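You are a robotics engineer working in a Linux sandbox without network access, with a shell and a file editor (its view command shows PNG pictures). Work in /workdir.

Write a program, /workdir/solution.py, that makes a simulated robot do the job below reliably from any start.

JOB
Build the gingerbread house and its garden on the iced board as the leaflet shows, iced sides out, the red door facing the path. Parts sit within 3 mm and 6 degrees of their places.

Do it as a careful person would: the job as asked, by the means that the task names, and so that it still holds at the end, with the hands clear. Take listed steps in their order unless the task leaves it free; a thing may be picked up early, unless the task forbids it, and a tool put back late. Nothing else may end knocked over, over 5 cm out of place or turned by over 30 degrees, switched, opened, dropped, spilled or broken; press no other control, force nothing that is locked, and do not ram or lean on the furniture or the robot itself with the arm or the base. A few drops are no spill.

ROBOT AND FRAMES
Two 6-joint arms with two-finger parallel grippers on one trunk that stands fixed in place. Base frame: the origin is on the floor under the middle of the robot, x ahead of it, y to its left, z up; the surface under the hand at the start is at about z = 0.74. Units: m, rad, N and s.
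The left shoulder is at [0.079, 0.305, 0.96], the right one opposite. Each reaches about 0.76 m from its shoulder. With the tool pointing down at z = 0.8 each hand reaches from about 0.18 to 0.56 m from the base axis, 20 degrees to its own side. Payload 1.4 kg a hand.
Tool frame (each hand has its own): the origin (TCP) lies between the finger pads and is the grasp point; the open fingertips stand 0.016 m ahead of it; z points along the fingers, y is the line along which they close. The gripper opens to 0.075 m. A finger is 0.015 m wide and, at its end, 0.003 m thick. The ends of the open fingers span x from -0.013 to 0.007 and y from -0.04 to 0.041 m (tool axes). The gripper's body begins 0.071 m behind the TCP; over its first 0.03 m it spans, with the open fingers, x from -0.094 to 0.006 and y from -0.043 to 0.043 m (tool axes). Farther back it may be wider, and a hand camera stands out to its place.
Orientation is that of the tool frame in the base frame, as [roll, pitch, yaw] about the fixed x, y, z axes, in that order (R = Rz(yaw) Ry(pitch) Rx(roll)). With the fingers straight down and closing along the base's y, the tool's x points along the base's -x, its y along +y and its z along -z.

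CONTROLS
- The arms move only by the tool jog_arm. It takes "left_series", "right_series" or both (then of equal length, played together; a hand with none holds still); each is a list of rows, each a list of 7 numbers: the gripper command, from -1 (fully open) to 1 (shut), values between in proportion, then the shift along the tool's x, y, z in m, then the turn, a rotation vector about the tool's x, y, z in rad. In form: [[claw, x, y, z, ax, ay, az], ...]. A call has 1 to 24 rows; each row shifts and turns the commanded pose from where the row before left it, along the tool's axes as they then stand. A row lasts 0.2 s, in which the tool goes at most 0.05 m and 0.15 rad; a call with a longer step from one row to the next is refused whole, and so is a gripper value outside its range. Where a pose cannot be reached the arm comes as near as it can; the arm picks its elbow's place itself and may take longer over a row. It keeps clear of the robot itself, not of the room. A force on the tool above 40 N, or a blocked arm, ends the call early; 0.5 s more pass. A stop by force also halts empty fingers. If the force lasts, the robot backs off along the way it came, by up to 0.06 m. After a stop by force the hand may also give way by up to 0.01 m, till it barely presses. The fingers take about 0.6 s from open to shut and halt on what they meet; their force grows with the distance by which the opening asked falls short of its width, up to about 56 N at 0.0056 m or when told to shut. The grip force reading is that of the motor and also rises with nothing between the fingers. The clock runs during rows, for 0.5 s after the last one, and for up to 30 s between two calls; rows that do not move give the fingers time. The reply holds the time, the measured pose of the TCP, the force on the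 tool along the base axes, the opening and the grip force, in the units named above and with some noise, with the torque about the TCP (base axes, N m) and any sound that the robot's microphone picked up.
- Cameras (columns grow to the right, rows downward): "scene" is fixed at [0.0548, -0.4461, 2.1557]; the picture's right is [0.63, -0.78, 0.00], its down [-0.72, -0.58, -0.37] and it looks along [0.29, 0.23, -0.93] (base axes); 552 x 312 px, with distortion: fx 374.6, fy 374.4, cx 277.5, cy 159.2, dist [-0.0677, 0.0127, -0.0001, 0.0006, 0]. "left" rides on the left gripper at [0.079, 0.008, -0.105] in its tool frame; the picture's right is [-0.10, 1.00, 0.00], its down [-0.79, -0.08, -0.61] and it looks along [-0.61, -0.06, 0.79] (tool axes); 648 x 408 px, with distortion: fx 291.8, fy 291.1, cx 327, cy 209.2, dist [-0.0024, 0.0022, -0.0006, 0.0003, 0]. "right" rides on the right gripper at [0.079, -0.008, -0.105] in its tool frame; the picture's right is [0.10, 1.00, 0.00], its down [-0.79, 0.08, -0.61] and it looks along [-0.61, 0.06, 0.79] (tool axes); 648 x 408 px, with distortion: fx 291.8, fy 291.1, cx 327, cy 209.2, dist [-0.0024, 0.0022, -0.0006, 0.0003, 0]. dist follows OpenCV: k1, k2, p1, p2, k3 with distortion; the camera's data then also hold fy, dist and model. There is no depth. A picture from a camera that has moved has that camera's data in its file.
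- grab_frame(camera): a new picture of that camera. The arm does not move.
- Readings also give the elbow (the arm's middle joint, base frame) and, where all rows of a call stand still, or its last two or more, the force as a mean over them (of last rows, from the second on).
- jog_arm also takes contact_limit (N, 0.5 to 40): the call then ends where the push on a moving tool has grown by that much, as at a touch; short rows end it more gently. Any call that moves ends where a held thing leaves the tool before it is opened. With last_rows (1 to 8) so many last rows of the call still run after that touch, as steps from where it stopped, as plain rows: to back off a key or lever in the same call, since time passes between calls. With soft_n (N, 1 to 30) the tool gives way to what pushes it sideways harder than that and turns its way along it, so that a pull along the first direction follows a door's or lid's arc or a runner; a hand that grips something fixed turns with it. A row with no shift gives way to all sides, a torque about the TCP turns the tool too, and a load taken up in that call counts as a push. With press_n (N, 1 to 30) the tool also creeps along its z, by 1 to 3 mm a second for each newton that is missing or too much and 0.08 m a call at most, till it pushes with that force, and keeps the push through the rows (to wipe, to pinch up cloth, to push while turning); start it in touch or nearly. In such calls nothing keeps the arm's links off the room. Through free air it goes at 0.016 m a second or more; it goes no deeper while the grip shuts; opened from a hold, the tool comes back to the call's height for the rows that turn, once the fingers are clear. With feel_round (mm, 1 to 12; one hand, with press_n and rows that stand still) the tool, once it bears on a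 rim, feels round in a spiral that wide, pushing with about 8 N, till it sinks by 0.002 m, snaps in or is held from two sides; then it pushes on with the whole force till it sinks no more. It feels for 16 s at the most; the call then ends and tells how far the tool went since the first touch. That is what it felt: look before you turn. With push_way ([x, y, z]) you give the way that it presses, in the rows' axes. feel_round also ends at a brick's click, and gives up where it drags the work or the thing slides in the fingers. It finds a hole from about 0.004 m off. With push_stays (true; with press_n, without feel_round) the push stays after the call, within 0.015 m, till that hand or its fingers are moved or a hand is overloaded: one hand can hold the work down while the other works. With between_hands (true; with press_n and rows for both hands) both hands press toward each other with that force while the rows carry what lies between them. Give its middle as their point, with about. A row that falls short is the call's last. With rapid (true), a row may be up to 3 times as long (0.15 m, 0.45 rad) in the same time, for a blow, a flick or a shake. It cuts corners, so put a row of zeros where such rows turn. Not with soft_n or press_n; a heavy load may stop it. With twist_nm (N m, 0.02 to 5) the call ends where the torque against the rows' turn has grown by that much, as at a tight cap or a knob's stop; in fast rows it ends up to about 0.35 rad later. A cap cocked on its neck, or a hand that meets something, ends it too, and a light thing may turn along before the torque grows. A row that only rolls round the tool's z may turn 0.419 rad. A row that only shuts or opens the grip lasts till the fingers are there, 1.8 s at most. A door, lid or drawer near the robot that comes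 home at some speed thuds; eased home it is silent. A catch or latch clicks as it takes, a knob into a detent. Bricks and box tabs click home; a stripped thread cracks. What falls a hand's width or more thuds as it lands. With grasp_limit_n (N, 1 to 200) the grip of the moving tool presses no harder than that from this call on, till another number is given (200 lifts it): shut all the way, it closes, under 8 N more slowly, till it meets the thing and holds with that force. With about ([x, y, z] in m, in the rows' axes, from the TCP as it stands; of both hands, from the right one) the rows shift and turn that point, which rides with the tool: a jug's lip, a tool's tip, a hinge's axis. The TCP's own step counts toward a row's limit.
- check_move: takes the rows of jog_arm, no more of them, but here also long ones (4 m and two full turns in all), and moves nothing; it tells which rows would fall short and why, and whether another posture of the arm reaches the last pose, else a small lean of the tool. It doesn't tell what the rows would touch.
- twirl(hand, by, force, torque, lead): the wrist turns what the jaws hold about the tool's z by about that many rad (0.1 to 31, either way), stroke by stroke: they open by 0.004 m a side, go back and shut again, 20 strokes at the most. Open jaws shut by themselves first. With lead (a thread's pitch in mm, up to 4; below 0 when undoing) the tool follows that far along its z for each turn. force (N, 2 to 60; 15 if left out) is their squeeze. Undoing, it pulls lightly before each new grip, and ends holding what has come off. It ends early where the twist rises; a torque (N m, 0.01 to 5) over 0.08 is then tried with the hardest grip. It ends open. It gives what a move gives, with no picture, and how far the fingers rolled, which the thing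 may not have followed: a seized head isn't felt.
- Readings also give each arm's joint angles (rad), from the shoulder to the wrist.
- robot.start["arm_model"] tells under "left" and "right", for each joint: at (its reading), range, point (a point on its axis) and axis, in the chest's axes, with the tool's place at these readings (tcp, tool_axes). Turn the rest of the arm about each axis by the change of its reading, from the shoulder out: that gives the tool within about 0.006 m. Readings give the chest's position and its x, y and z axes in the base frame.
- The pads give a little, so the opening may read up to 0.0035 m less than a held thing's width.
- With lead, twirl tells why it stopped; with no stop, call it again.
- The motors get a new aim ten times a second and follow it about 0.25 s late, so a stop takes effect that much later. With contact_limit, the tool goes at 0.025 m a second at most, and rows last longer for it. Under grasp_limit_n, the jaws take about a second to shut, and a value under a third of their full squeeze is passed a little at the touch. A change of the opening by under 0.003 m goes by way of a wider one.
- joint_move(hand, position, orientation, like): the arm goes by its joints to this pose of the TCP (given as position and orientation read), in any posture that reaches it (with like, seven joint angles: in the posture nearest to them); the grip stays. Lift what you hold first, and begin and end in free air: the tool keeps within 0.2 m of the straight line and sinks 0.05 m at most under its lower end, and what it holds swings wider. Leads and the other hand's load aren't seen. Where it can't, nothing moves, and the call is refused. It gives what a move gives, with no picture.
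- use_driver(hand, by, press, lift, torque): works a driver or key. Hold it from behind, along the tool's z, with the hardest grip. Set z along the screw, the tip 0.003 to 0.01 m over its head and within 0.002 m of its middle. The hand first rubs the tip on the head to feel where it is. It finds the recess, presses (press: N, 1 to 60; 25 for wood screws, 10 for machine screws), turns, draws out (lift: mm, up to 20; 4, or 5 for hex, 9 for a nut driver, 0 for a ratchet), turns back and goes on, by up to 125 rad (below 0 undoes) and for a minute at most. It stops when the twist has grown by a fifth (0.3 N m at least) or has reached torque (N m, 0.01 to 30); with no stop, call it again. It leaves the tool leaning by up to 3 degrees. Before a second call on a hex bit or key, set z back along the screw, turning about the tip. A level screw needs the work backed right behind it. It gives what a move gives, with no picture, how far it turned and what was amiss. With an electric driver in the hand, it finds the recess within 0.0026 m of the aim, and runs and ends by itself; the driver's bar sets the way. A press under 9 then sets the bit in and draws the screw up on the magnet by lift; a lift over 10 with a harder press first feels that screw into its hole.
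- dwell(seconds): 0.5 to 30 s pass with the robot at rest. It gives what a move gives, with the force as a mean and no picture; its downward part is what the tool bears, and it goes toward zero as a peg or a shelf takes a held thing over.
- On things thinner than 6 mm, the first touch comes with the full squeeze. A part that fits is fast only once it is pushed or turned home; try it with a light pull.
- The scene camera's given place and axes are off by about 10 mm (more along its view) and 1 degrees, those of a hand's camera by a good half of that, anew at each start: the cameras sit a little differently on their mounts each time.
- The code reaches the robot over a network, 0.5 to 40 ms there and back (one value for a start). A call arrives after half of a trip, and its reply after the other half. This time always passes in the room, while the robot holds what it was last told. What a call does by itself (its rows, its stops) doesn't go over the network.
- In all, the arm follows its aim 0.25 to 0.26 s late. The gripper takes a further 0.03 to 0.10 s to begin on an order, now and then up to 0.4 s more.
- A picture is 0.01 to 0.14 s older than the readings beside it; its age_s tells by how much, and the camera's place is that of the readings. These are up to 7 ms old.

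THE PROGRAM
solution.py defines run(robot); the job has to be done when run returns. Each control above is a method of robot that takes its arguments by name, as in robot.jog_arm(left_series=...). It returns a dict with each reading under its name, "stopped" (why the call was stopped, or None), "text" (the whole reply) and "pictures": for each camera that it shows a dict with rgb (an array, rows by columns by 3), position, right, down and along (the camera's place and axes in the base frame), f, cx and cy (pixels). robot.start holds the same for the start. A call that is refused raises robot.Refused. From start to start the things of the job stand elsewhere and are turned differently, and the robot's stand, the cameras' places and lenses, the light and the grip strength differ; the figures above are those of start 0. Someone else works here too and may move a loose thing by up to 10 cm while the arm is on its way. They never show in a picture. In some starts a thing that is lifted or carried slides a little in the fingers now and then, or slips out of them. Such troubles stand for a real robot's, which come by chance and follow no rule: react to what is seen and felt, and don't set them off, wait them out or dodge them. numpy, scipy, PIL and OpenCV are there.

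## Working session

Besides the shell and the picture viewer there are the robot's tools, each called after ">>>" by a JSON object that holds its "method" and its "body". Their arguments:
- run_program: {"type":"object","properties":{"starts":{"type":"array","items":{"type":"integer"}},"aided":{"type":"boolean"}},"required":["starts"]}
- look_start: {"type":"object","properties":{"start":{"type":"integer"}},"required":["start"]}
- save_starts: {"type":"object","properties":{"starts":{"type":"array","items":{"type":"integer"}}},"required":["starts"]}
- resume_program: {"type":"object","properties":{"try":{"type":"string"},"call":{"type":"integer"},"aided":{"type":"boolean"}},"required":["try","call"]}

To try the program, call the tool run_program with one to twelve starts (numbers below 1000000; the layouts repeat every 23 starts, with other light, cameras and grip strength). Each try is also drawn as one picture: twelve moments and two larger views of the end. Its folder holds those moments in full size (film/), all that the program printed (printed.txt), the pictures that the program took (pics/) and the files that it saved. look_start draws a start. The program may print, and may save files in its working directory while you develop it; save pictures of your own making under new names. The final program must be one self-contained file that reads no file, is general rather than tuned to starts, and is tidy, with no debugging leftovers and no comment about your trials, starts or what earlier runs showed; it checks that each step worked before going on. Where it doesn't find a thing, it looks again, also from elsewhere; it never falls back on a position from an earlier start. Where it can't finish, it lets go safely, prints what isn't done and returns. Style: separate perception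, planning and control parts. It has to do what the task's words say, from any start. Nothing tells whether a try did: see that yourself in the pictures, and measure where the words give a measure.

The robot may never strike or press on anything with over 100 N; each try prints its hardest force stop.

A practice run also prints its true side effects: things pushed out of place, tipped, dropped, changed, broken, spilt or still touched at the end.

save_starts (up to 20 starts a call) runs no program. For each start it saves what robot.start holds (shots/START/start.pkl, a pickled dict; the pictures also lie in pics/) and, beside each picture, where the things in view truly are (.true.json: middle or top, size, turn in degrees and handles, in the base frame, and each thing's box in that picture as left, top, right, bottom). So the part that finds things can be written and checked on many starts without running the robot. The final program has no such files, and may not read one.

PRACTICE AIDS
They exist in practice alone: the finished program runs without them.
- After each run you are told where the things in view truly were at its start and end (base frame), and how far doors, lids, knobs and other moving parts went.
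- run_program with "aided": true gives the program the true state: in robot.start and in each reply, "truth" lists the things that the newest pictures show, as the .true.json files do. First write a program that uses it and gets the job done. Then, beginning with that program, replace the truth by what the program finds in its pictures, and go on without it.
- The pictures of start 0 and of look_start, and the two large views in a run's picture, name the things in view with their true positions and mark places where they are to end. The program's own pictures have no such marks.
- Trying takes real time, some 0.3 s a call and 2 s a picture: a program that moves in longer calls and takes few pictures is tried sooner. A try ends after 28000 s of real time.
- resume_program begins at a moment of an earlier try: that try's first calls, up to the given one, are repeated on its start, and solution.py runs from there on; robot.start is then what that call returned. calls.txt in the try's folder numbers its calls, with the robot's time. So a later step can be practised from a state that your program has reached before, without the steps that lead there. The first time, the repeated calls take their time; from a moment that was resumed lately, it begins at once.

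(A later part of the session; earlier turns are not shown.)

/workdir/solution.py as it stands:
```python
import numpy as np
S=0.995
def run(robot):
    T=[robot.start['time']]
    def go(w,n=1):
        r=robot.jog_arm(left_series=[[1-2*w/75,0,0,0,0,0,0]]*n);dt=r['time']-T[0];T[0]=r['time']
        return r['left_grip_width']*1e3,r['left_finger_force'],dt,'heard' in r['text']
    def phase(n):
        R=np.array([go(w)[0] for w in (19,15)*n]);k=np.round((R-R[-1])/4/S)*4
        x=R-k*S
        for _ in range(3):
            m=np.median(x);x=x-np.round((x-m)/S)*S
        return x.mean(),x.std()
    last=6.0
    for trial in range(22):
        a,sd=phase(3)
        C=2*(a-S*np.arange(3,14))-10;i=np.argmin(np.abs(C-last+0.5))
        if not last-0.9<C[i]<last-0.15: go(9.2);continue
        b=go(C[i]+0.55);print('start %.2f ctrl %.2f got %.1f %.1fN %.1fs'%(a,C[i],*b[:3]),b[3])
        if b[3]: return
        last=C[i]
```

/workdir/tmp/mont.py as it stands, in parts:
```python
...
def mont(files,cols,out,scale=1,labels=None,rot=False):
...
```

```bash
cd /workdir && cat src/70_motion.py src/80_task.py dev/build.py dev/hooks.py dev/x1.py dev/x2.py dev/lib.py; ls runs tmp
```

```text
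# ============================================================================
# Control: moving soft arms with friction in their joints
# ============================================================================

FRICTION = np.array([0.0055, 0.016, 0.009, 0.009, 0.008, 0.008])  # lag of each joint, rad
GRIP_FORCE = 30.0


class Drive:
    """Moves one arm. Joints lag their command by their friction, which it makes up for."""

    def __init__(self, robot, world, arm):
        self.robot, self.world, self.arm = robot, world, arm
        self.command = arm.read_pose(arm.joints)
        self.grip = 1 - 2 * min(arm.opening / FULL_OPENING, 1)
        self.droop = np.zeros(6)

    def send(self, postures, still=1, **options):
        """Command the postures, one a row, and then stand still for some rows."""
        poses = []
        for pose in self.arm.read_pose(np.array(postures)) if len(postures) else ():
            last = poses[-1] if poses else self.command
            step = offset(last, pose)
            poses += list(between(last, pose, int(max(norm(step[:3]) / 0.045, norm(step[3:]) / 0.14)) + 1))
        poses += [poses[-1] if poses else self.command] * still
        for first in range(0, len(poses), 24):
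            rows = []
            for pose in poses[first:first + 24]:
                rows.append([float(self.grip)] + offset(self.command, pose).tolist())
                self.command = pose
            reply = self.robot.jog_arm(**{self.arm.name + "_series": rows}, **options)
            for arm in self.world.arms:
                arm.take_reading(reply)
            if reply["stopped"]:
                self.command = self.arm.read_pose(self.arm.joints)
                return False
        return True

    def lag(self):
        return self.arm.read_joints(self.command) - self.arm.joints - self.droop

    def learn(self, change):
        """After a free move, what lag is not friction is droop."""
        moved = np.abs(change) > 0.012
        self.droop += 0.4 * moved * (self.lag() - FRICTION * np.sign(change))

    def travel(self, path):
        """Go through postures in the free air, and come gently to rest at the last."""
        line = np.concatenate([joint_line(a, b, 0.09)[1:] for a, b in zip([self.arm.joints] + path, path)])
        change = path[-1] - ([self.arm.joints] + path)[-2]
        last = line[-2] if len(line) > 1 else self.arm.joints
        line = np.r_[line[:-1], last + np.outer((0.6, 0.9, 1.0), line[-1] - last)]
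        if not self.send(line + self.droop + FRICTION * np.clip(change / 0.003, -1, 1)):
            raise Stuck("the %s arm was stopped on its way" % self.arm.name)
        self.learn(change)

    def glide(self, goal, pace=0.012, free=True):
        """Move the true tool straight to a pose nearby, by the pace in each row."""
        arm = self.arm
        step = offset(arm.tool.pose, goal)
        poses = between(arm.tool.pose, goal, int(max(norm(step[:3]), 0.2 * norm(step[3:])) / pace) + 1)
        changes = arm.solve(poses) - arm.solve(arm.tool.pose)
        ways = np.clip(np.diff(changes, axis=0, prepend=0) * len(poses) / 0.0015, -1, 1)
        backlash = arm.flaws.values[12:] * np.abs(ways) * (np.sign(ways) - arm.slack_side)
        line = arm.joints + self.droop + changes + backlash + FRICTION * ways
        before = arm.joints
        done = self.send(np.r_[[arm.joints + self.droop + 0.8 * FRICTION * ways[0]], line])
        if free and done:
            self.learn(arm.joints - before)
        return done

    def settle(self, goal, spots, tolerance, tries=4):
        """Glide until the given spots, fixed to the tool, are where the goal puts them."""
        for _ in range(tries):
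            if misfit(self.arm.tool.pose, goal, spots) < tolerance:
                break
            self.glide(goal)

    def open(self, width):
        self.grip = float(np.clip(1 - 2 * width / FULL_OPENING, -1, 1))
        self.send([], still=3)

    def close(self):
        self.grip = 1.0
        self.send([], still=2, grasp_limit_n=GRIP_FORCE)


def misfit(pose, goal, spots):
    return np.linalg.norm(apply(pose, spots) - apply(goal, spots), axis=-1).max()


# ============================================================================
# The task
# ============================================================================

PADS = np.array([(0, 0, 0.012), (0.007, 0, -0.02), (-0.03, 0, -0.02)])
IN_HAND = np.array([0.002, 0.001, 0.002, 0.03, 0.03, 0.03])


class Builder:
    def __init__(self, robot):
        self.start = robot.start
        self.world = World(robot.start)
        self.eyes = Eyes(robot, self.world)
        self.planner = Planner(self.world)
        self.drives = {arm: Drive(robot, self.world, arm) for arm in self.world.arms}

    # Getting about

    def go(self, arm, posture):
        """Take the arm to a posture; the other one makes way if it must."""
        world, other = self.world, self.world.other(arm)
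        in_the_way = arm.boxes(posture).gap(other.boxes()) < 0.02 and not other.held
        path = None if in_the_way else find_path(world, arm, posture)
        if path is None and np.abs(other.joints - REST).max() > 0.1:
            aside = find_path(world, other, REST)
            if aside is not None:
                self.drives[other].travel(aside)
            path = find_path(world, arm, posture)
        if path is None:
            raise Stuck("no free way for the %s arm" % arm.name)
        self.drives[arm].travel(path)

    def survey(self):
        """Find the board, the racks and the leaflet, and learn how the arms err."""
        world, eyes = self.world, self.eyes
        overhead = View(self.start["pictures"]["scene"], world.overhead, [])
        for body in [world.board] + world.racks + [world.leaflet]:
            eyes.find(overhead, body)
        for arm in world.arms:
            eyes.calibrate(arm, arm.sight)
        for arm, rack in zip(world.arms[::-1], world.racks[::-1]):
            for body, high in ((world.board, 0.33), (rack, 0.3)):
                spot = body.pose[:3, 3] if body not in world.unknown else (
                    0.5, 0.3 * arm.side * (body is rack), TABLE_Z)
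                tools = looking_at(arm, spot, (high,))
                postures = arm.solve(tools)
                merit = np.minimum(margin(postures), 0.4) - 0.3 * np.abs(postures - REST).sum(axis=1)
                self.go(arm, postures[np.argmax(merit - 9 * (tools[:, 2, 3] < 0.92))])
                view = eyes.view(arm)
                members = world.on(body)
                if body in world.unknown or not eyes.match([view], members, members, ROUGH):
                    eyes.find(view, body)
            self.go(arm, REST)
"""build.py EXPERIMENT [TRY CALL] : writes solution.py with hooks; build.py final"""
import sys,glob,pickle,zlib,base64
s=''.join(open(f).read() for f in sorted(glob.glob('/workdir/src/*.py')))
if sys.argv[1]!='final':
    s+=open('/workdir/dev/hooks.py').read()+open('/workdir/dev/'+sys.argv[1]+'.py').read()
    if len(sys.argv)>2:
        L=pickle.loads(zlib.decompress(open('/workdir/runs/%s/log.pkl'%sys.argv[2],'rb').read()));c=int(sys.argv[3])
        st=L.get('start')
        if st is None:
            st=pickle.load(open('/workdir/shots/%s/start.pkl'%sys.argv[2].split('start')[1],'rb'))
            for p in st['pictures'].values(): p['rgb']=p['rgb'].shape
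        s+='\nCALL0=%d\nSTATE=%r\n'%(c,base64.b64encode(zlib.compress(pickle.dumps((st,L['states'][c])))).decode())
compile(s,'solution.py','exec');open('/workdir/solution.py','w').write(s);print(len(s.split('\n')),'lines')

# ---- development hooks (not part of the final program) ----
import pickle,time,zlib,base64,traceback
np.set_printoptions(precision=2,suppress=True,linewidth=190)
class Spy:
    def __init__(s,robot):
        s.robot=robot;s.start=robot.start;s.Refused=robot.Refused;s.n=0;s.log=[];s.truth=robot.start.get('truth');s.pics=0;s.t=0
    def __getattr__(s,name):
        f=getattr(s.robot,name)
        def call(**kw):
            s.n+=1;r=f(**kw)
            if r.get('truth'): s.truth=r['truth']
            s.t=r.get('time',s.t)
            k={a:b for a,b in r.items() if a!='pictures'}
            k['pictures']={c:{a:b for a,b in p.items() if a!='rgb'} for c,p in (r.get('pictures') or {}).items()}
            for c,p in (r.get('pictures') or {}).items(): p['call']=s.n+CALL0;p['cam']=c;s.pics+=1
            s.log.append((name,kw,k))
            if r.get('stopped'): print('  !! call',s.n+CALL0,'STOPPED',r['stopped'])
            for line in r.get('text','').split('\n'):
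                if any(w in line.lower() for w in ('sound','heard','thud','click','crack','short','reach','clear')) and name!='check_move': print('  !! call',s.n+CALL0,line[:300])
            return r
        return call
CALL0=0;SPY=None;B=None;FITS=[];STATES={}
def all_bodies(W): return [W.overhead,W.board,W.leaflet]+W.racks+W.pieces+[b for a in W.arms for b in [a.tool,a.camera]+a.fingers]
def get_state(B):
    W=B.world;L=all_bodies(W);T=L+[a.flaws for a in W.arms];ix=lambda b:None if b is None else T.index(b)
    plain=lambda o:{k:copy.deepcopy(v) for k,v in vars(o).items() if isinstance(v,(np.ndarray,float,int,bool,np.floating))}
    return dict(bodies=[(b.local.copy(),ix(b.parent)) for b in L],unknown=[ix(b) for b in W.unknown],slots=[(ix(t),r) for t,r in W.belief.slots.items()],cov=W.belief.covariance.copy(),
      arms=[(plain(a),a.flaws.values.copy(),ix(a.held),plain(B.drives[a])) for a in W.arms],places=[ix(p.piece) for p in W.places])
def set_state(B,S):
    W=B.world;L=all_bodies(W);T=L+[a.flaws for a in W.arms];at_=lambda i:None if i is None else T[i]
    for b,(l,p) in zip(L,S['bodies']): b.local=l.copy();b.parent=at_(p)
    W.unknown=[T[i] for i in S['unknown']];W.belief.slots={T[i]:r for i,r in S['slots']};W.belief.covariance=S['cov'].copy()
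    for a,(p,f,h,d) in zip(W.arms,S['arms']): vars(a).update(copy.deepcopy(p));a.flaws.values=f.copy();a.held=at_(h);vars(B.drives[a]).update(copy.deepcopy(d))
    for p,i in zip(W.places,S['places']): p.piece=at_(i)
def mark(tag=''):
    STATES[SPY.n+CALL0]=get_state(B);print('== call %d t=%.0f real=%.0f %s'%(SPY.n+CALL0,SPY.t,time.time()-T0,tag),flush=True)
_V=View.__init__
def _vi(s,picture,camera,bodies): _V(s,picture,camera,bodies);s.call=(picture.get('call',0),camera.name.split()[0])
View.__init__=_vi
_F=Fit.__init__;STAGE={ROUGH:'R',NORMAL:'N',FINE:'F'}
def _fi(s,belief,views,wanted,stages=NORMAL):
    L=all_bodies(B.world) if B else None
    if B: FITS.append(dict(state=get_state(B),views=[v.call for v in views],wanted=[L.index(b) for b in wanted],stages=stages))
    _F(s,belief,views,wanted,stages)
    if not B: return
    ag=['%s %d/%.2f'%(b.name,*s.agreement([b])) for b in wanted if s.agreement([b])[0]>10]
    mv=['%s %.1f/%.0f'%(b.name,norm(p[:3])*1e3,norm(p[3:])*1e3) for b,p in zip(s.free,s.step.reshape(-1,6)) if norm(p[:3])>7e-4 or norm(p[3:])>0.012]
    print('   fit%d %s %s: %s | %s'%(len(FITS)-1,STAGE.get(stages,'?'),' '.join('%d%s'%(c,n[0]) for c,n in FITS[-1]['views']),', '.join(ag),', '.join(mv)))
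Fit.__init__=_fi
_G=Drive.glide
def _gl(s,goal,*a,**k):
    e0=goal[:3,3]-s.arm.tool.pose[:3,3];q0=s.arm.joints;want=s.arm.solve(goal)-s.arm.solve(s.arm.tool.pose)
    r=_G(s,goal,*a,**k);e=s.arm.tool.pose[:3,3]-goal[:3,3]
    if VERBOSE: print('   glide%d %s by %s left %s rot %.0f | dq %s miss %s'%(SPY.n+CALL0,s.arm.name[0],np.round(e0*1e3,1),np.round(e*1e3,1),norm(offset(goal,s.arm.tool.pose)[3:])*1e3,np.round(want*1e3).astype(int),np.round((s.arm.joints-q0-want)*1e3).astype(int)))
    return r
Drive.glide=_gl
VERBOSE=True;STATE=None
def desc(a,g):
    P=g.poses;return '%s(w%.0f at %.0f,%.0f z%s y%s c%.1f)'%(a.name[0],g.widths*1e3,P[0,3]*1e3,P[2,3]*1e3,np.round(P[:3,2],1).tolist(),np.round(P[:3,1],1).tolist(),g.costs)
def run(robot):
    global SPY,B,T0
    T0=time.time();SPY=Spy(robot)
    if STATE:
        SPY.start,state=pickle.loads(zlib.decompress(base64.b64decode(STATE)));SPY.t=robot.start.get('time',0)
        for p in SPY.start['pictures'].values(): p['rgb']=np.zeros(p['rgb'],np.uint8)
    START=dict(SPY.start,pictures={c:dict(p,rgb=p['rgb'].shape) for c,p in SPY.start['pictures'].items()})
    B=Builder(SPY)
    if STATE: set_state(B,state)
    try: main(B)
    except Exception: print(traceback.format_exc())
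    mark('end; pictures %d'%SPY.pics)
    for a in B.world.arms: print(a.name,'flaws',np.round(a.flaws.values*1e3,1),'droop',np.round(B.drives[a].droop*1e3,1))
    for f in FITS: f['state']['cov']=f['state']['cov'][np.triu_indices(len(f['state']['cov']))]
    open('log.pkl','wb').write(zlib.compress(pickle.dumps(dict(log=SPY.log,fits=FITS,states=STATES,call0=CALL0,start=START))))
def pick(B,arm,piece,grasp):
    W=B.world;D=B.drives[arm];members=W.on(piece.parent)
    D.grip=float(1-2*grasp.openings/FULL_OPENING);arm.opening=float(grasp.openings)
    B.go(arm,arm.solve(piece.pose@grasp.poses@shift(z=-STAND_OFF)))
    W.belief.loosen(piece.parent,(0.002,0.002,0,0,0,0.01))
    B.eyes.match([B.eyes.view(arm)],members,members,NORMAL)
    D.settle(piece.pose@grasp.poses@shift(z=-STAND_OFF),PADS,0.0015,2)
    D.glide(piece.pose@grasp.poses)
    B.eyes.match([B.eyes.view(arm)],members,members,FINE)
    D.settle(piece.pose@grasp.poses,PADS,0.001)
    print('  grasp offset',offset(grasp.poses,inverse(piece.pose)@arm.tool.pose)*1e3)
    D.close();print('  closed',arm.opening,arm.squeeze)
    D.send([],still=3);print('  closed',arm.opening,arm.squeeze)
    piece.attach(arm.tool);arm.held=piece;W.belief.doubt(piece,IN_HAND)
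    D.glide(shift(z=LIFT)@arm.tool.pose,0.006,False);print('  lifted',arm.opening,arm.squeeze)
    B.eyes.match([B.eyes.view(arm)],[piece],[piece],NORMAL)
    print('  grasp offset',offset(grasp.poses,inverse(piece.pose)@arm.tool.pose)*1e3)
def main(B):
    W=B.world;B.survey();mark('surveyed')
    for b in [W.board]+W.racks: print(b.name,b.pose[:3,3]*1e3,heading(b.pose)/DEG)
    pl=W.places[1];p=W.pieces[0]
    R=B.planner.route(p,pl,[(a,B.planner.takes(a,p)) for a in W.arms]);print(R.cost,[desc(*h) for h in R.holds])
    arm,g=R.holds[0];pick(B,arm,p,g);mark('picked')
    hover=W.board.pose@shifts(pl.way*(pl.depth+HOVER))@pl.pose
    B.go(arm,arm.solve(hover@inverse(p.local)))
    o=W.other(arm);spots=np.array([(-.025,0,-.011),(.025,0,-.011),(0,0,0.03)])
    t=time.time();V=viewpoint(W,o,p,W.on(W.board),spots,arm.boxes(),sharpness(W,arm,p,W.on(W.board)));print('viewpoint',time.time()-t)
    B.go(o,V[0]);mark('hover')
    for k in range(3):
        B.eyes.match([B.eyes.view(a) for a in W.arms],W.on(W.board)+[p],[p],NORMAL if k==0 else FINE)
        hover=W.board.pose@shifts(pl.way*(pl.depth+HOVER))@pl.pose
        print('  piece off',offset(hover,p.pose)*1e3)
        B.drives[arm].settle(hover@inverse(p.local),apply(p.local,spots),0.0004)
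    B.eyes.match([B.eyes.view(a) for a in W.arms],W.on(W.board)+[p],[p],FINE);print('  piece off',offset(hover,p.pose)*1e3)
    mark('aligned')
def approach(B,arm,piece,grasp):
    W=B.world;D=B.drives[arm];members=W.on(piece.parent)
    D.open(float(grasp.openings))
    B.go(arm,arm.solve(piece.pose@grasp.poses@shift(z=-STAND_OFF)))
    W.belief.loosen(piece.parent,(0.002,0.002,0,0,0,0.01))
    B.eyes.match([B.eyes.view(arm)],members,members,NORMAL)
    D.settle(piece.pose@grasp.poses@shift(z=-STAND_OFF),PADS,0.0015,2)
    D.glide(piece.pose@grasp.poses)
    B.eyes.match([B.eyes.view(arm)],members,members,FINE)
    D.settle(piece.pose@grasp.poses,PADS,0.001)
    print('  grasp offset',offset(grasp.poses,inverse(piece.pose)@arm.tool.pose)*1e3)
def main(B):
    global VERBOSE
    VERBOSE=False
    W=B.world;arm=W.arms[1];p=W.pieces[10]
    G=B.planner.takes(arm,p);g=G[G.costs.argmin()];print(desc(arm,g))
    approach(B,arm,p,g);mark('at cane')
    T=[SPY.t]
    def go(w,n=1,**k):
        r=SPY.jog_arm(right_series=[[1-2*w/75,0,0,0,0,0,0]]*n,**k);dt=r['time']-T[0];T[0]=r['time']
        return r['right_grip_width']*1e3,r['right_finger_force'],dt,'heard' in r['text']
    for ask in np.r_[np.repeat(np.arange(8.2,5.0,-0.3),5),4.5,4,3.5,3,2,1,0]:
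        a=go(14);b=go(ask);print('%.1f: %.1f > %.1f %.1fN %.1fs |'%(ask,a[0],*b[:3]),end=' ')
        if a[3] or b[3]: print('BROKE');return
import glob as _g,pickle,json,time,sys
for _f in sorted(_g.glob('/workdir/src/*.py')): exec(compile(open(_f).read(),_f,'exec'))
np.set_printoptions(precision=3,suppress=True,linewidth=170)
sys.path.insert(0,'/workdir/tmp')
from mont import mont
def overlay(e,s=2):
    v=e.view;I=cv2.resize(np.clip(v.photo,0,255).astype(np.uint8)[:,:,::-1],None,fx=s,fy=s,interpolation=cv2.INTER_CUBIC)
    for p,o in zip(e.pixels,e.found() if len(e.pixels) else []):
        q=(p+.5)*s*e.shrink-.5
        cv2.circle(I,(int(q[0]*8),int(q[1]*8)),int(3*s),(0,255,0) if o else (255,0,255),-1,cv2.LINE_AA,3)
    return np.ascontiguousarray(I[::-1,::-1]) if v.size[0]>600 else I
def synth(v,learn=True):
    I=np.clip(Drawing(v,1).paint(v.photo,learn),0,255).astype(np.uint8)[:,:,::-1]
    return np.ascontiguousarray(I[::-1,::-1] if v.size[0]>600 else I)
def start_of(n): return pickle.load(open(f'/workdir/shots/{n}/start.pkl','rb'))
def truth_of(n):
    T={}
    for f in _g.glob(f'/workdir/shots/{n}/pics/*.true.json'):
        for t in json.load(open(f))['things']:
            for k,m in (('iced house board','board'),('wall panel rack','panel rack'),('garden piece rack','garden rack')):
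                if t['name']==k: T[m]=(t['centre'][0],t['centre'][1],t['yaw'])
    return T
runs:
002_start1
004_start2
005_start2
006_start2
007_start2
007_start25
008_start2
009_start2
010_start2
011_start2
012_start2
013_start2
014_start2
015_start2
016_start2
017_start2
018_start2
019_start2
020_start2
021_start2
022_start2
023_start2

tmp:
I.npy
a.png
b.png
bb.py
c.png
fix.pkl
found.pkl
found_all.pkl
g1.py
g2.py
k1.py
k2.py
k3.py
k4.py
k5.py
k6.py
k7.py
lp.pkl
mont.py
rp.pkl
t.py
t10.py
t2.py
t3.py
t4.py
t5.py
t6.py
t7.py
t8.py
t9.py
```

View /workdir/start0/pics/000_scene.png

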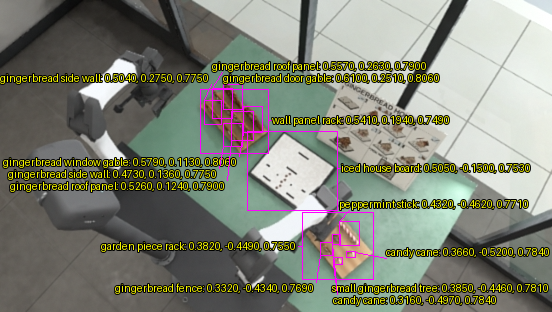

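```bash
cd /workdir && ls runs/008_start2 runs/008_start2/pics runs/004_start2/pics runs/002_start1/pics pics | head -150; cat tmp/mont.py; cat runs/008_start2/printed.txt | head -80
```

```text
pics:

runs/002_start1/pics:
000_left.json
000_left.png
000_right.json
000_right.png
000_scene.json
000_scene.png

runs/004_start2/pics:
000_left.json
000_left.png
000_right.json
000_right.png
000_scene.json
000_scene.png
003_right.json
003_right.png
005_right.json
005_right.png
008_right.json
008_right.png
010_right.json
010_right.png
012_right.json
012_right.png
014_right.json
014_right.png
017_right.json
017_right.png
019_right.json
019_right.png
021_right.json
021_right.png
023_right.json
023_right.png
025_right.json
025_right.png
028_right.json
028_right.png
030_right.json
030_right.png
032_right.json
032_right.png
034_right.json
034_right.png
036_right.json
036_right.png

runs/008_start2:
calls.txt
film
film.png
log.pkl
pics
printed.txt
solution.py

runs/008_start2/pics:
000_left.json
000_left.png
000_right.json
000_right.png
000_scene.json
000_scene.png
003_right.json
003_right.png
005_right.json
005_right.png
009_left.json
009_left.png
012_left.json
012_left.png
016_left.json
016_left.png
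020_left.json
020_left.png
029_left.json
029_left.png
035_left.json
035_left.png
036_right.json
036_right.png
042_left.json
042_left.png
043_right.json
043_right.png
049_left.json
049_left.png
050_right.json
050_right.png
056_left.json
056_left.png
057_right.json
057_right.png
import sys,cv2,numpy as np
def mont(files,cols,out,scale=1,labels=None,rot=False):
    ims=[cv2.imread(f) if isinstance(f,str) else f for f in files]
    if rot: ims=[np.ascontiguousarray(i[::-1,::-1]) for i in ims]
    ims=[cv2.resize(i,None,fx=scale,fy=scale,interpolation=cv2.INTER_CUBIC if scale>1 else cv2.INTER_AREA) for i in ims]
    h=max(i.shape[0] for i in ims);w=max(i.shape[1] for i in ims)
    rows=(len(ims)+cols-1)//cols
    M=np.zeros((rows*h,cols*w,3),np.uint8)
    for k,i in enumerate(ims):
        r,c=divmod(k,cols);M[r*h:r*h+i.shape[0],c*w:c*w+i.shape[1]]=i
        if labels: cv2.putText(M,str(labels[k]),(c*w+4,r*h+16),0,0.55,(0,255,255),2)
    cv2.imwrite(out,M)
if __name__=='__main__':
    mont(sys.argv[4:],int(sys.argv[2]),sys.argv[1],float(sys.argv[3]),[f.split('/')[-1][:-4] for f in sys.argv[4:]])
   fit0 R 0s: board 304/1.00 | board 2.4/4
   fit1 R 0s: panel rack 72/0.21, door gable 67/0.97, window gable 63/0.97, roof 59/0.59, roof 59/0.37, wall 42/0.76, wall 41/0.98 | scene camera 1.7/8, panel rack 11.3/57
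   fit2 R 0s: garden rack 105/0.97, tall tree 19/1.00, small tree 16/0.88, fence 19/0.74, fence 19/0.68, cane 13/0.77, cane 14/0.93, stick 27/0.48 | scene camera 2.6/5, garden rack 8.1/5
   fit3 R 0s: leaflet 113/0.64 | leaflet 22.2/71
   fit4 N 0l: left finger 152/0.93, left finger 139/0.74 | left camera 5.7/11
   fit5 N 0r: right finger 161/0.78, right finger 136/0.97 | right camera 6.6/7
   fit6 R 2r: board 701/0.96 | right hand 7.1/66, board 6.9/5
   fit7 R 4r: garden rack 347/0.26, tall tree 119/1.00, small tree 106/0.65, fence 95/0.76, fence 138/0.96, cane 94/0.95, cane 94/1.00, stick 164/0.80 | right hand 3.9/12, garden rack 4.3/4
   fit8 R 7l: board 565/0.95 | left hand 5.8/78, board 2.0/6
   fit9 R 9l: panel rack 182/0.26, door gable 516/0.89, window gable 324/0.93, roof 665/0.93, roof 419/0.90, wall 160/0.68, wall 202/0.80 | left hand 3.6/10, panel rack 2.2/3
== call 10 t=29 real=30 surveyed
board [ 510.19 -100.36  765.1 ] -89.95171995756837
panel rack [479.13 254.18 757.93] -78.44160989757874
garden rack [ 482.2  -435.85  758.04] -97.47445749505354
0.829832689054703 ['l(w7 at -19,69 z[0.7, 0.0, -0.7] y[0.0, 1.0, 0.0] c0.6)']
   fit10 N 12l: panel rack 165/0.38, door gable 222/0.87, window gable 41/0.93, roof 242/0.99, roof 58/0.93, wall 172/0.97 | left hand 4.4/19, panel rack 1.6/1
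   glide13 l by [-2.5  2.1  3.8] left [-2.1 -0.1 -3.3] rot 15 | dq [ -3 -15   9   5  10  -7] miss [-3  8  2  5 -3  1]
   glide14 l by [2.1 0.1 3.3] left [ 0.2  0.5 -2.1] rot 3 | dq [ 2 -7 -2 -4  2 -1] miss [ 3  8 -6  2  0 -6]
   glide15 l by [  6.  -31.8 -29.7] left [-1.4  0.1 -3.7] rot 11 | dq [  69  -18  151 -203  -11   99] miss [1 9 0 1 6 0]
   fit11 F 16l: panel rack 206/0.57, door gable 253/0.79, window gable 34/0.91, roof 233/0.96, roof 40/0.90, wall 193/0.95 | left hand 1.4/4
   glide17 l by [ 2.3 -0.1  4.5] left [-0.7 -0.5 -0.5] rot 9 | dq [ 1 -7 -6  3 -3 -2] miss [ -2   7  -8  14  -3 -10]
   glide18 l by [0.7 0.5 0.5] left [-0.4 -0.5 -2.2] rot 6 | dq [  1  -7   8 -13   3  10] miss [-2  5  2 -4 -4  0]
   glide19 l by [0.4 0.5 2.2] left [ 0.2 -0.2 -0.6] rot 5 | dq [ 1 -5 -2  3  4  0] miss [-1  6 -8  8 -3 -2]
  grasp offset [ 0.29  0.2   0.6   2.93 -3.57 -2.06]
  !! call 20 heard: crash
  closed 0.0053 29.4
  closed 0.0053 29.8
   glide22 l by [ 0.  0. 25.] left [-1.  -0.4 -4.7] rot 13 | dq [  0 -30 -47  77   0   0] miss [-1 14 -4  5  0  0]
  lifted 0.0053 29.4
   fit12 N 23l: door gable 287/0.54 | door gable 0.8/5
  grasp offset [-0.01  0.18 -0.21  3.59 -3.71 -0.22]
== call 23 t=47 real=50 picked
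viewpoint 0.6213510036468506
== call 26 t=59 real=63 hover
   fit13 N 27l 28r: board 1672/0.81, door gable 780/0.07 | right hand 3.0/3, board 1.5/1
  piece off [-2.   -0.89 -4.22 -9.5   7.3   7.33]
   glide29 l by [ 0.4 -1.5  4.1] left [ 0.6 -0.1 -1.5] rot 4 | dq [ 1 -6 -1 -1 -4 -6] miss [ -1   2   6 -10  -1   0]
   glide30 l by [-0.6  0.1  1.5] left [-0.1  0.6 -0.7] rot 4 | dq [ 1 -1 -6 10  2  0] miss [-1  3 -3  7 -1 -1]
   glide31 l by [ 0.1 -0.6  0.7] left [ 0.   0.7 -2.7] rot 2 | dq [ 1 -3  4 -5  1  1] miss [-1  3  4 -5  0 -1]
   glide32 l by [-0.  -0.7  2.7] left [0.6 0.4 1.4] rot 4 | dq [ 1 -3 -5  4  0  1] miss [ -1   4 -15  16   1  -1]
   fit14 F 33l 34r: board 1659/0.79, door gable 773/0.07 | left hand 0.9/7, right hand 2.4/3, board 1.3/1
  piece off [-0.17  1.8   1.54  1.32  2.61  2.24]
   glide35 l by [-1.7  0.  -1.6] left [ 0.8 -0.5  1. ] rot 4 | dq [  1  -7  20 -14  -3   0] miss [-1  3 -8  2 -1 -1]
   glide36 l by [-0.8  0.5 -1. ] left [1.5 0.2 0.8] rot 5 | dq [ 1 -3  8 -3  3  1] miss [-1  3 -9  4  2 -1]
   glide37 l by [-1.5 -0.2 -0.8] left [-0.7 -0.4 -1.2] rot 8 | dq [ 1 -3  9 -4 -4  1] miss [-2  2  2 -3 -6 -1]
   glide38 l by [0.7 0.4 1.2] left [ 1.   1.  -1.9] rot 7 | dq [ 1 -2 -2  3  8  1] miss [ 0  2  2 -3  4  2]
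   fit15 F 39l 40r: board 1674/0.81, door gable 765/0.08 | left hand 0.7/6, right hand 2.5/2, board 1.6/0
  piece off [-1.09  2.08 -1.61  3.19  4.91  6.6 ]
   glide41 l by [-1.7 -0.8  1.5] left [-0.4  0.6 -1.7] rot 4 | dq [ 1 -4  2  3 -8 -3] miss [-1  3  0  3  0 -4]
   glide42 l by [ 0.4 -0.6  1.7] left [ 1.6 -0.  -2.2] rot 6 | dq [ 1 -3  0 -2  2  4] miss [  0   3   5 -15   2   2]
   glide43 l by [-1.6  0.   2.2] left [ 0.3  0.  -2.2] rot 4 | dq [ 1 -3 -5 13 -3 -2] miss [-2  2  7 -8 -1 -4]
   glide44 l by [-0.3 -0.   2.2] left [-0.1  0.1  0.5] rot 4 | dq [ 1 -2 -7  9  2  4] miss [-4  3 -8  8 -2  0]
   fit16 F 45l 46r: board 1673/0.82, door gable 742/0.12 | right hand 2.6/3, board 1.3/0
  piece off [-0.12  0.9   0.31 -0.94  1.36  2.25]
== call 46 t=75 real=88 aligned
== call 46 t=75 real=88 end; pictures 15
left flaws [  0.2  -1.6  -1.    3.4 -22.   -0.9   0.1  15.    9.4 -24.1  11.3  80.8   3.1  -0.3  -0.2   0.6  -1.   -0. ] droop [-1.8  2.  11.8 -9.  -2.9 -1.1]
right flaws [  0.8   3.3  -3.3  -3.8 -19.8   6.7   1.7   1.6   8.7 -21.9  46.4  40.    2.8  -0.    0.    0.1   1.   -0.1] droop [ 1.7 -1.2 -2.   1.2  4.7  0.5]
```

```bash
cd /workdir && python3 - <<'E'
import sys;sys.path.insert(0,'tmp')
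from mont import mont
import glob
f=['runs/008_start2/pics/%s.png'%n for n in ('009_left','012_left','016_left','020_left','029_left','057_right')]
mont(f,2,'tmp/a.png',1,[x[-13:] for x in f],rot=True)
E
ls runs/004_start2/pics/*.png | wc -l; ls shots/0 shots/0/pics; cat shots/0/pics/000_scene.true.json | head -c 2500
```

```text
19
shots/0:
pics
start.pkl

shots/0/pics:
000_left.json
000_left.png
000_left.true.json
000_right.json
000_right.png
000_right.true.json
000_scene.json
000_scene.png
000_scene.true.json
{"time_s": 0.0, "things": [{"name": "gingerbread door gable", "centre": [0.61, 0.251, 0.806], "size": [0.116, 0.007, 0.119], "yaw": -103.0, "tilt": 0, "foot_top_z": [0.747, 0.866], "box": [223, 84, 242, 109]}, {"name": "gingerbread window gable", "centre": [0.579, 0.113, 0.806], "size": [0.116, 0.007, 0.119], "yaw": -103.0, "tilt": 0, "foot_top_z": [0.747, 0.866], "box": [243, 106, 262, 132]}, {"name": "gingerbread side wall", "centre": [0.504, 0.275, 0.775], "size": [0.112, 0.007, 0.058], "yaw": -103.0, "tilt": 0, "foot_top_z": [0.746, 0.804], "box": [204, 100, 221, 124]}, {"name": "gingerbread side wall", "centre": [0.473, 0.136, 0.775], "size": [0.112, 0.007, 0.058], "yaw": -103.0, "tilt": 0, "foot_top_z": [0.746, 0.804], "box": [223, 123, 242, 146]}, {"name": "gingerbread roof panel", "centre": [0.557, 0.263, 0.79], "size": [0.124, 0.007, 0.088], "yaw": -103.0, "tilt": 0, "foot_top_z": [0.746, 0.834], "box": [212, 88, 232, 118]}, {"name": "gingerbread roof panel", "centre": [0.526, 0.124, 0.79], "size": [0.124, 0.007, 0.088], "yaw": -103.0, "tilt": 0, "foot_top_z": [0.746, 0.834], "box": [231, 111, 253, 140]}, {"name": "peppermint stick", "centre": [0.432, -0.462, 0.771], "size": [0.011, 0.011, 0.12], "yaw": -14.0, "tilt": 90, "foot_top_z": [0.766, 0.777], "box":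 [339, 221, 359, 245]}, {"name": "tall gingerbread tree", "centre": [0.403, -0.374, 0.791], "size": [0.052, 0.007, 0.089], "yaw": -104.0, "tilt": 0, "foot_top_z": [0.747, 0.836]}, {"name": "small gingerbread tree", "centre": [0.385, -0.446, 0.781], "size": [0.042, 0.007, 0.069], "yaw": -104.0, "tilt": 0, "foot_top_z": [0.747, 0.816], "box": [332, 234, 340, 244]}, {"name": "gingerbread fence", "centre": [0.351, -0.359, 0.769], "size": [0.06, 0.007, 0.044], "yaw": -104.0, "tilt": 0, "foot_top_z": [0.747, 0.791]}, {"name": "gingerbread fence", "centre": [0.332, -0.434, 0.769], "size": [0.06, 0.007, 0.044], "yaw": -104.0, "tilt": 0, "foot_top_z": [0.747, 0.791], "box": [320, 242, 332, 255]}, {"name": "candy cane", "centre": [0.316, -0.497, 0.784], "size": [0.03, 0.008, 0.077], "yaw": -104.0, "tilt": 2, "foot_top_z": [0.745, 0.824], "box": [333, 257, 342, 264]}, {"name": "candy cane", "centre": [0.366, -0.52, 0.784], "size": [0.03, 0.008, 0.077], "yaw": -104.0, "tilt": 2, "foot_top_z": [0.745, 0.824], "box": [346, 251, 355, 257]}, {"name": "garden piece rack", "centre": [0.382, -0.449, 0.755], "size": [0.24, 0.15, 0.031], "yaw": -104.0, "tilt": 0, "foot_top_z": [0.74, 0.771], "box": [302, 212, 373, 
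```

View /workdir/tmp/a.png

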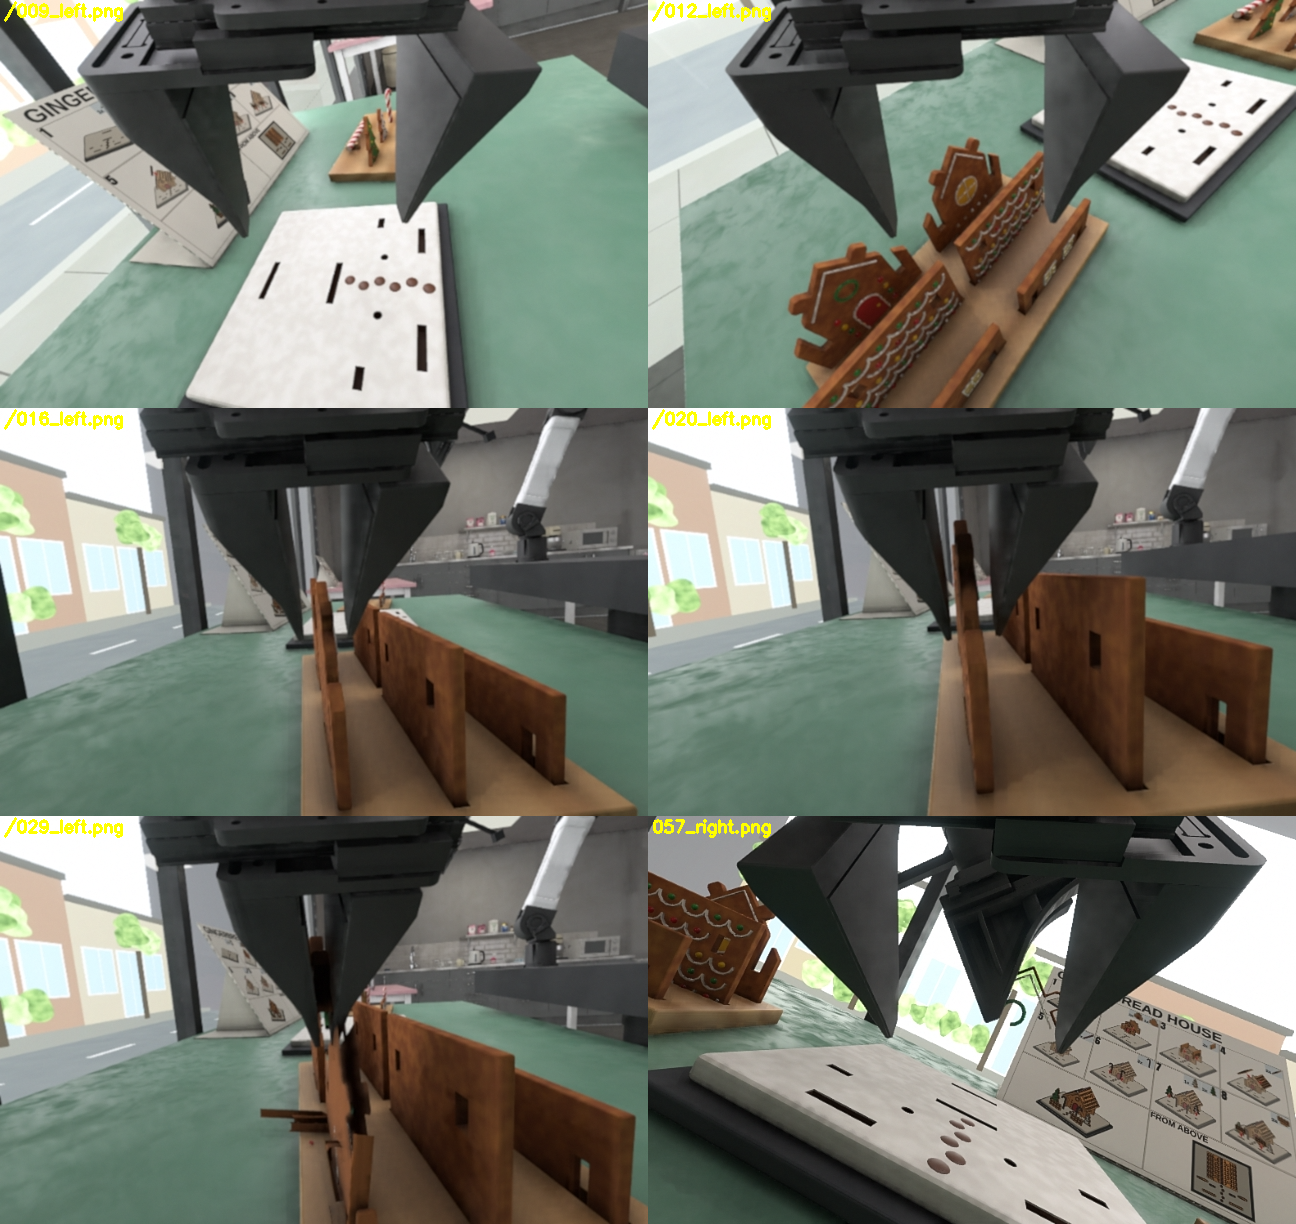

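```bash
cd /workdir && for n in 012 013 014 015 016 017 018 019 020; do echo "--- $n"; sed -n '/^def main/,$p' runs/${n}_start2/solution.py | grep -v '^STATE=' | cut -c1-260 | head -16; grep -v 'flaws\|^==' runs/${n}_start2/printed.txt | cut -c1-700 | head -14; done 2>&1 | head -c 15000
```

```text
--- 012
11 43.1 0.0111 0.0 [-0.9, -0.6, -0.4] [0.5133, 0.3542, 0.8266] []
9 44.7 0.0093 0.1 [0.7, 0.5, -0.6] [0.5136, 0.3544, 0.8267] []
8 46.0 0.0093 0.1 [1.5, 0.4, -0.4] [0.5136, 0.3544, 0.8268] []
7.6 47.4 0.0093 0.0 [-1.2, 0.3, 0.4] [0.5133, 0.3545, 0.8268] []
7.3 48.7 0.0093 0.2 [0.8, 0.0, -0.5] [0.5137, 0.3543, 0.8268] []
7.1 50.0 0.0078 0.1 [1.2, 1.7, -1.2] [0.5141, 0.3546, 0.827] []
6.9 51.4 0.0078 0.1 [1.3, -0.1, 0.5] [0.5141, 0.3544, 0.827] []
6.7 52.7 0.0078 0.0 [2.0, 1.0, -0.7] [0.5139, 0.3542, 0.8274] []
6.5 54.1 0.0078 0.1 [1.8, 0.6, -1.2] [0.5139, 0.3542, 0.8275] []
6.3 55.4 0.0078 0.1 [0.6, 0.1, 0.6] [0.5136, 0.3544, 0.8275] []
6.1 56.7 0.0078 0.0 [1.0, 0.6, -0.7] [0.5138, 0.3542, 0.8275] []
5.9 58.3 0.0068 7.1 [0.7, -0.4, -0.1] [0.5134, 0.3542, 0.8275] []
5.6 59.8 0.0194 0.0 [0.9, 0.7, 0.0] [0.514, 0.3548, 0.8277] ['heard: crash']
--- 013
(1, 11, 0.9) 43.9 0.0071 3.4 [-0.1, 0.5, -0.4] [0.5135, 0.3545, 0.8267] []
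(1, 12.3, 1.7) 46.5 0.0059 5.2 [-0.2, 0.5, 0.0] [0.5129, 0.3542, 0.8267] ['heard: crash']
--- 014
wig 0.0002 d 0.5 20.3/0.0N/1.1s 11.3/0.0N/1.0s -> 11.3/0.0N/0.8s 11.3/0.1N
wig 0.0002 d 1 20.3/0.0N/0.9s 11.4/0.1N/1.0s -> 9.9/0.1N/1.2s 9.9/0.0N
wig 0.0002 d 1.3 20.2/0.0N/1.0s 11.2/0.1N/0.7s -> 10.0/0.0N/1.2s 10.0/0.1N
wig 0.0002 d 1.6 19.8/0.1N/0.9s 10.8/0.0N/1.0s -> 9.8/0.0N/1.1s 9.8/0.1N
wig 0.0002 d 2 19.6/0.1N/1.0s 11.0/0.1N/0.7s -> 8.7/0.1N/1.3s 8.7/0.1N
wig 0.0002 d 2.5 19.9/0.0N/0.9s 10.7/0.0N/1.0s -> 8.4/0.0N/1.2s 8.4/0.0N
wig 0.0002 d 3 20.1/0.0N/1.0s 11.2/0.1N/0.9s -> 8.0/0.2N/1.3s 8.0/0.0N
wig 0.0002 d 4 19.7/0.1N/0.9s 10.5/0.0N/0.8s -> 6.6/0.1N/1.2s 6.6/0.1N
wig 0.0 d 0.5 20.0/0.0N/0.9s 11.0/0.0N/0.9s -> 11.0/0.0N/0.8s 11.0/0.0N
wig 0.0 d 1 19.7/0.0N/1.0s 10.9/0.0N/0.9s -> 10.9/0.1N/0.7s 10.9/0.0N
wig 0.0 d 1.3 19.7/0.0N/0.9s 10.7/0.0N/0.9s -> 9.7/0.0N/1.3s 9.7/0.1N
wig 0.0 d 1.6 19.7/0.0N/1.0s 10.8/0.0N/0.7s -> 9.0/0.0N/1.2s 9.0/0.0N
wig 0.0 d 2 19.9/0.0N/0.7s 10.8/0.1N/1.0s -> 9.4/0.1N/1.1s 9.4/0.1N
wig 0.0 d 2.5 20.5/0.1N/0.9s 11.5/0.0N/0.8s -> 8.7/0.1N/1.2s 8.7/0.1N
--- 015
11 43.1 0.0111 0.0 [-0.9, -0.6, -0.4] [0.5133, 0.3542, 0.8266] []
1 44.5 0.0071 3.4 [-0.1, 0.5, -0.4] [0.5135, 0.3545, 0.8267] []
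lift 46.4 0.0071 3.4 [-0.1, 0.2, -1.3] [0.5131, 0.3537, 0.8639] []
[{'name': 'gingerbread door gable', 'centre': [0.514, 0.335, 0.844], 'size': [0.116, 0.007, 0.119], 'yaw': -79.0, 'tilt': 0, 'foot_top_z': [0.784, 0.903]}]
4 47.4 0.0071 3.0 [-0.1, -0.1, -0.7] [0.5137, 0.3537, 0.8647] []
6 48.9 0.0056 9.1 [0.2, -0.3, -1.3] [0.5137, 0.3537, 0.8648] ['heard: crash']
[{'name': 'gingerbread door gable', 'centre': [-7.75, -0.25, -59.952], 'size': [0.116, 0.007, 0.119], 'yaw': -79.0, 'tilt': 0, 'foot_top_z': [-60.011, -59.892]}]
--- 016
7.2: (e0.1 7.1 3.4N 0.9s) (e-0.1 7.9 0.1N 1.0s) (e0.0 6.8 0.5N 1.0s) (e-0.2 7.0 0.0N 0.9s) (e0.0 8.1 0.0N 0.7s) (e0.2 6.8 4.8N 1.0s) 
7.0: (e0.3 6.7 6.0N 0.8s) (e0.1 6.8 0.7N 0.9s) (e-0.2 7.0 0.3N 0.9s) (e0.1 6.6 4.9N 0.7s) (e-0.2 7.8 0.1N 0.8s) (e-0.3 7.6 0.0N 1.0s) 
6.8: (e-0.2 7.6 0.0N 0.9s) (e0.3 6.9 1.6N 5.5s) (e0.3 6.8 5.3N 0.7s) (e0.1 6.8 6.4N 1.0s) (e0.2 7.1 5.8N 0.9s) (e-0.1 7.2 0.4N 0.9s) 
6.6: (e-0.1 6.8 5.3N 0.7s) (e-0.1 7.0 6.0N 0.7s) (e-0.1 7.2 6.0N 1.0s) (e-0.1 7.1 6.7N 0.9s) (e-0.2 7.7 0.1N 0.9s) (e-0.3 7.6 0.1N 0.7s) 
6.4: (e-0.4 7.1 0.7N 0.8s) (e0.1 7.3 0.2N 1.2s)  BROKE False True
--- 017
--- 018
--- 019
start 13.20 sd 0.19 ctrl 6.45 predicted 4.7 got (20.8, 0.1, 1.1999999999999957, True)
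--- 020
def main(B):
    global VERBOSE
    VERBOSE=False
    W=B.world;arm=W.arms[1];p=W.pieces[10]
    G=B.planner.takes(arm,p);g=G[G.costs.argmin()];print(desc(arm,g))
    approach(B,arm,p,g);mark('at cane')
    T=[SPY.t]
    def go(w,n=1,**k):
        r=SPY.jog_arm(right_series=[[1-2*w/75,0,0,0,0,0,0]]*n,**k);dt=r['time']-T[0];T[0]=r['time']
        return r['right_grip_width']*1e3,r['right_finger_force'],dt,'heard' in r['text']
    for ask in np.r_[np.repeat(np.arange(8.2,5.0,-0.3),5),4.5,4,3.5,3,2,1,0]:
        a=go(14);b=go(ask);print('%.1f: %.1f > %.1f %.1fN %.1fs |'%(ask,a[0],*b[:3]),end=' ')
        if a[3] or b[3]: print('BROKE');return

CALL0=10
Traceback (most recent call last):
  File "solution.py", line 1871, in run
    T0=time.time();SPY=Spy(robot);B=Builder(SPY)
                                    ~~~~~~~^^^^^
  File "solution.py", line 1767, in __init__
    self.world = World(robot.start)
                 ~~~~~^^^^^^^^^^^^^
  File "solution.py", line 1274, in __init__
    self.arms = [Arm(name, start, self.belief) for name in SIDES]
                 ~~~^^^^^^^^^^^^^^^^^^^^^^^^^^
```

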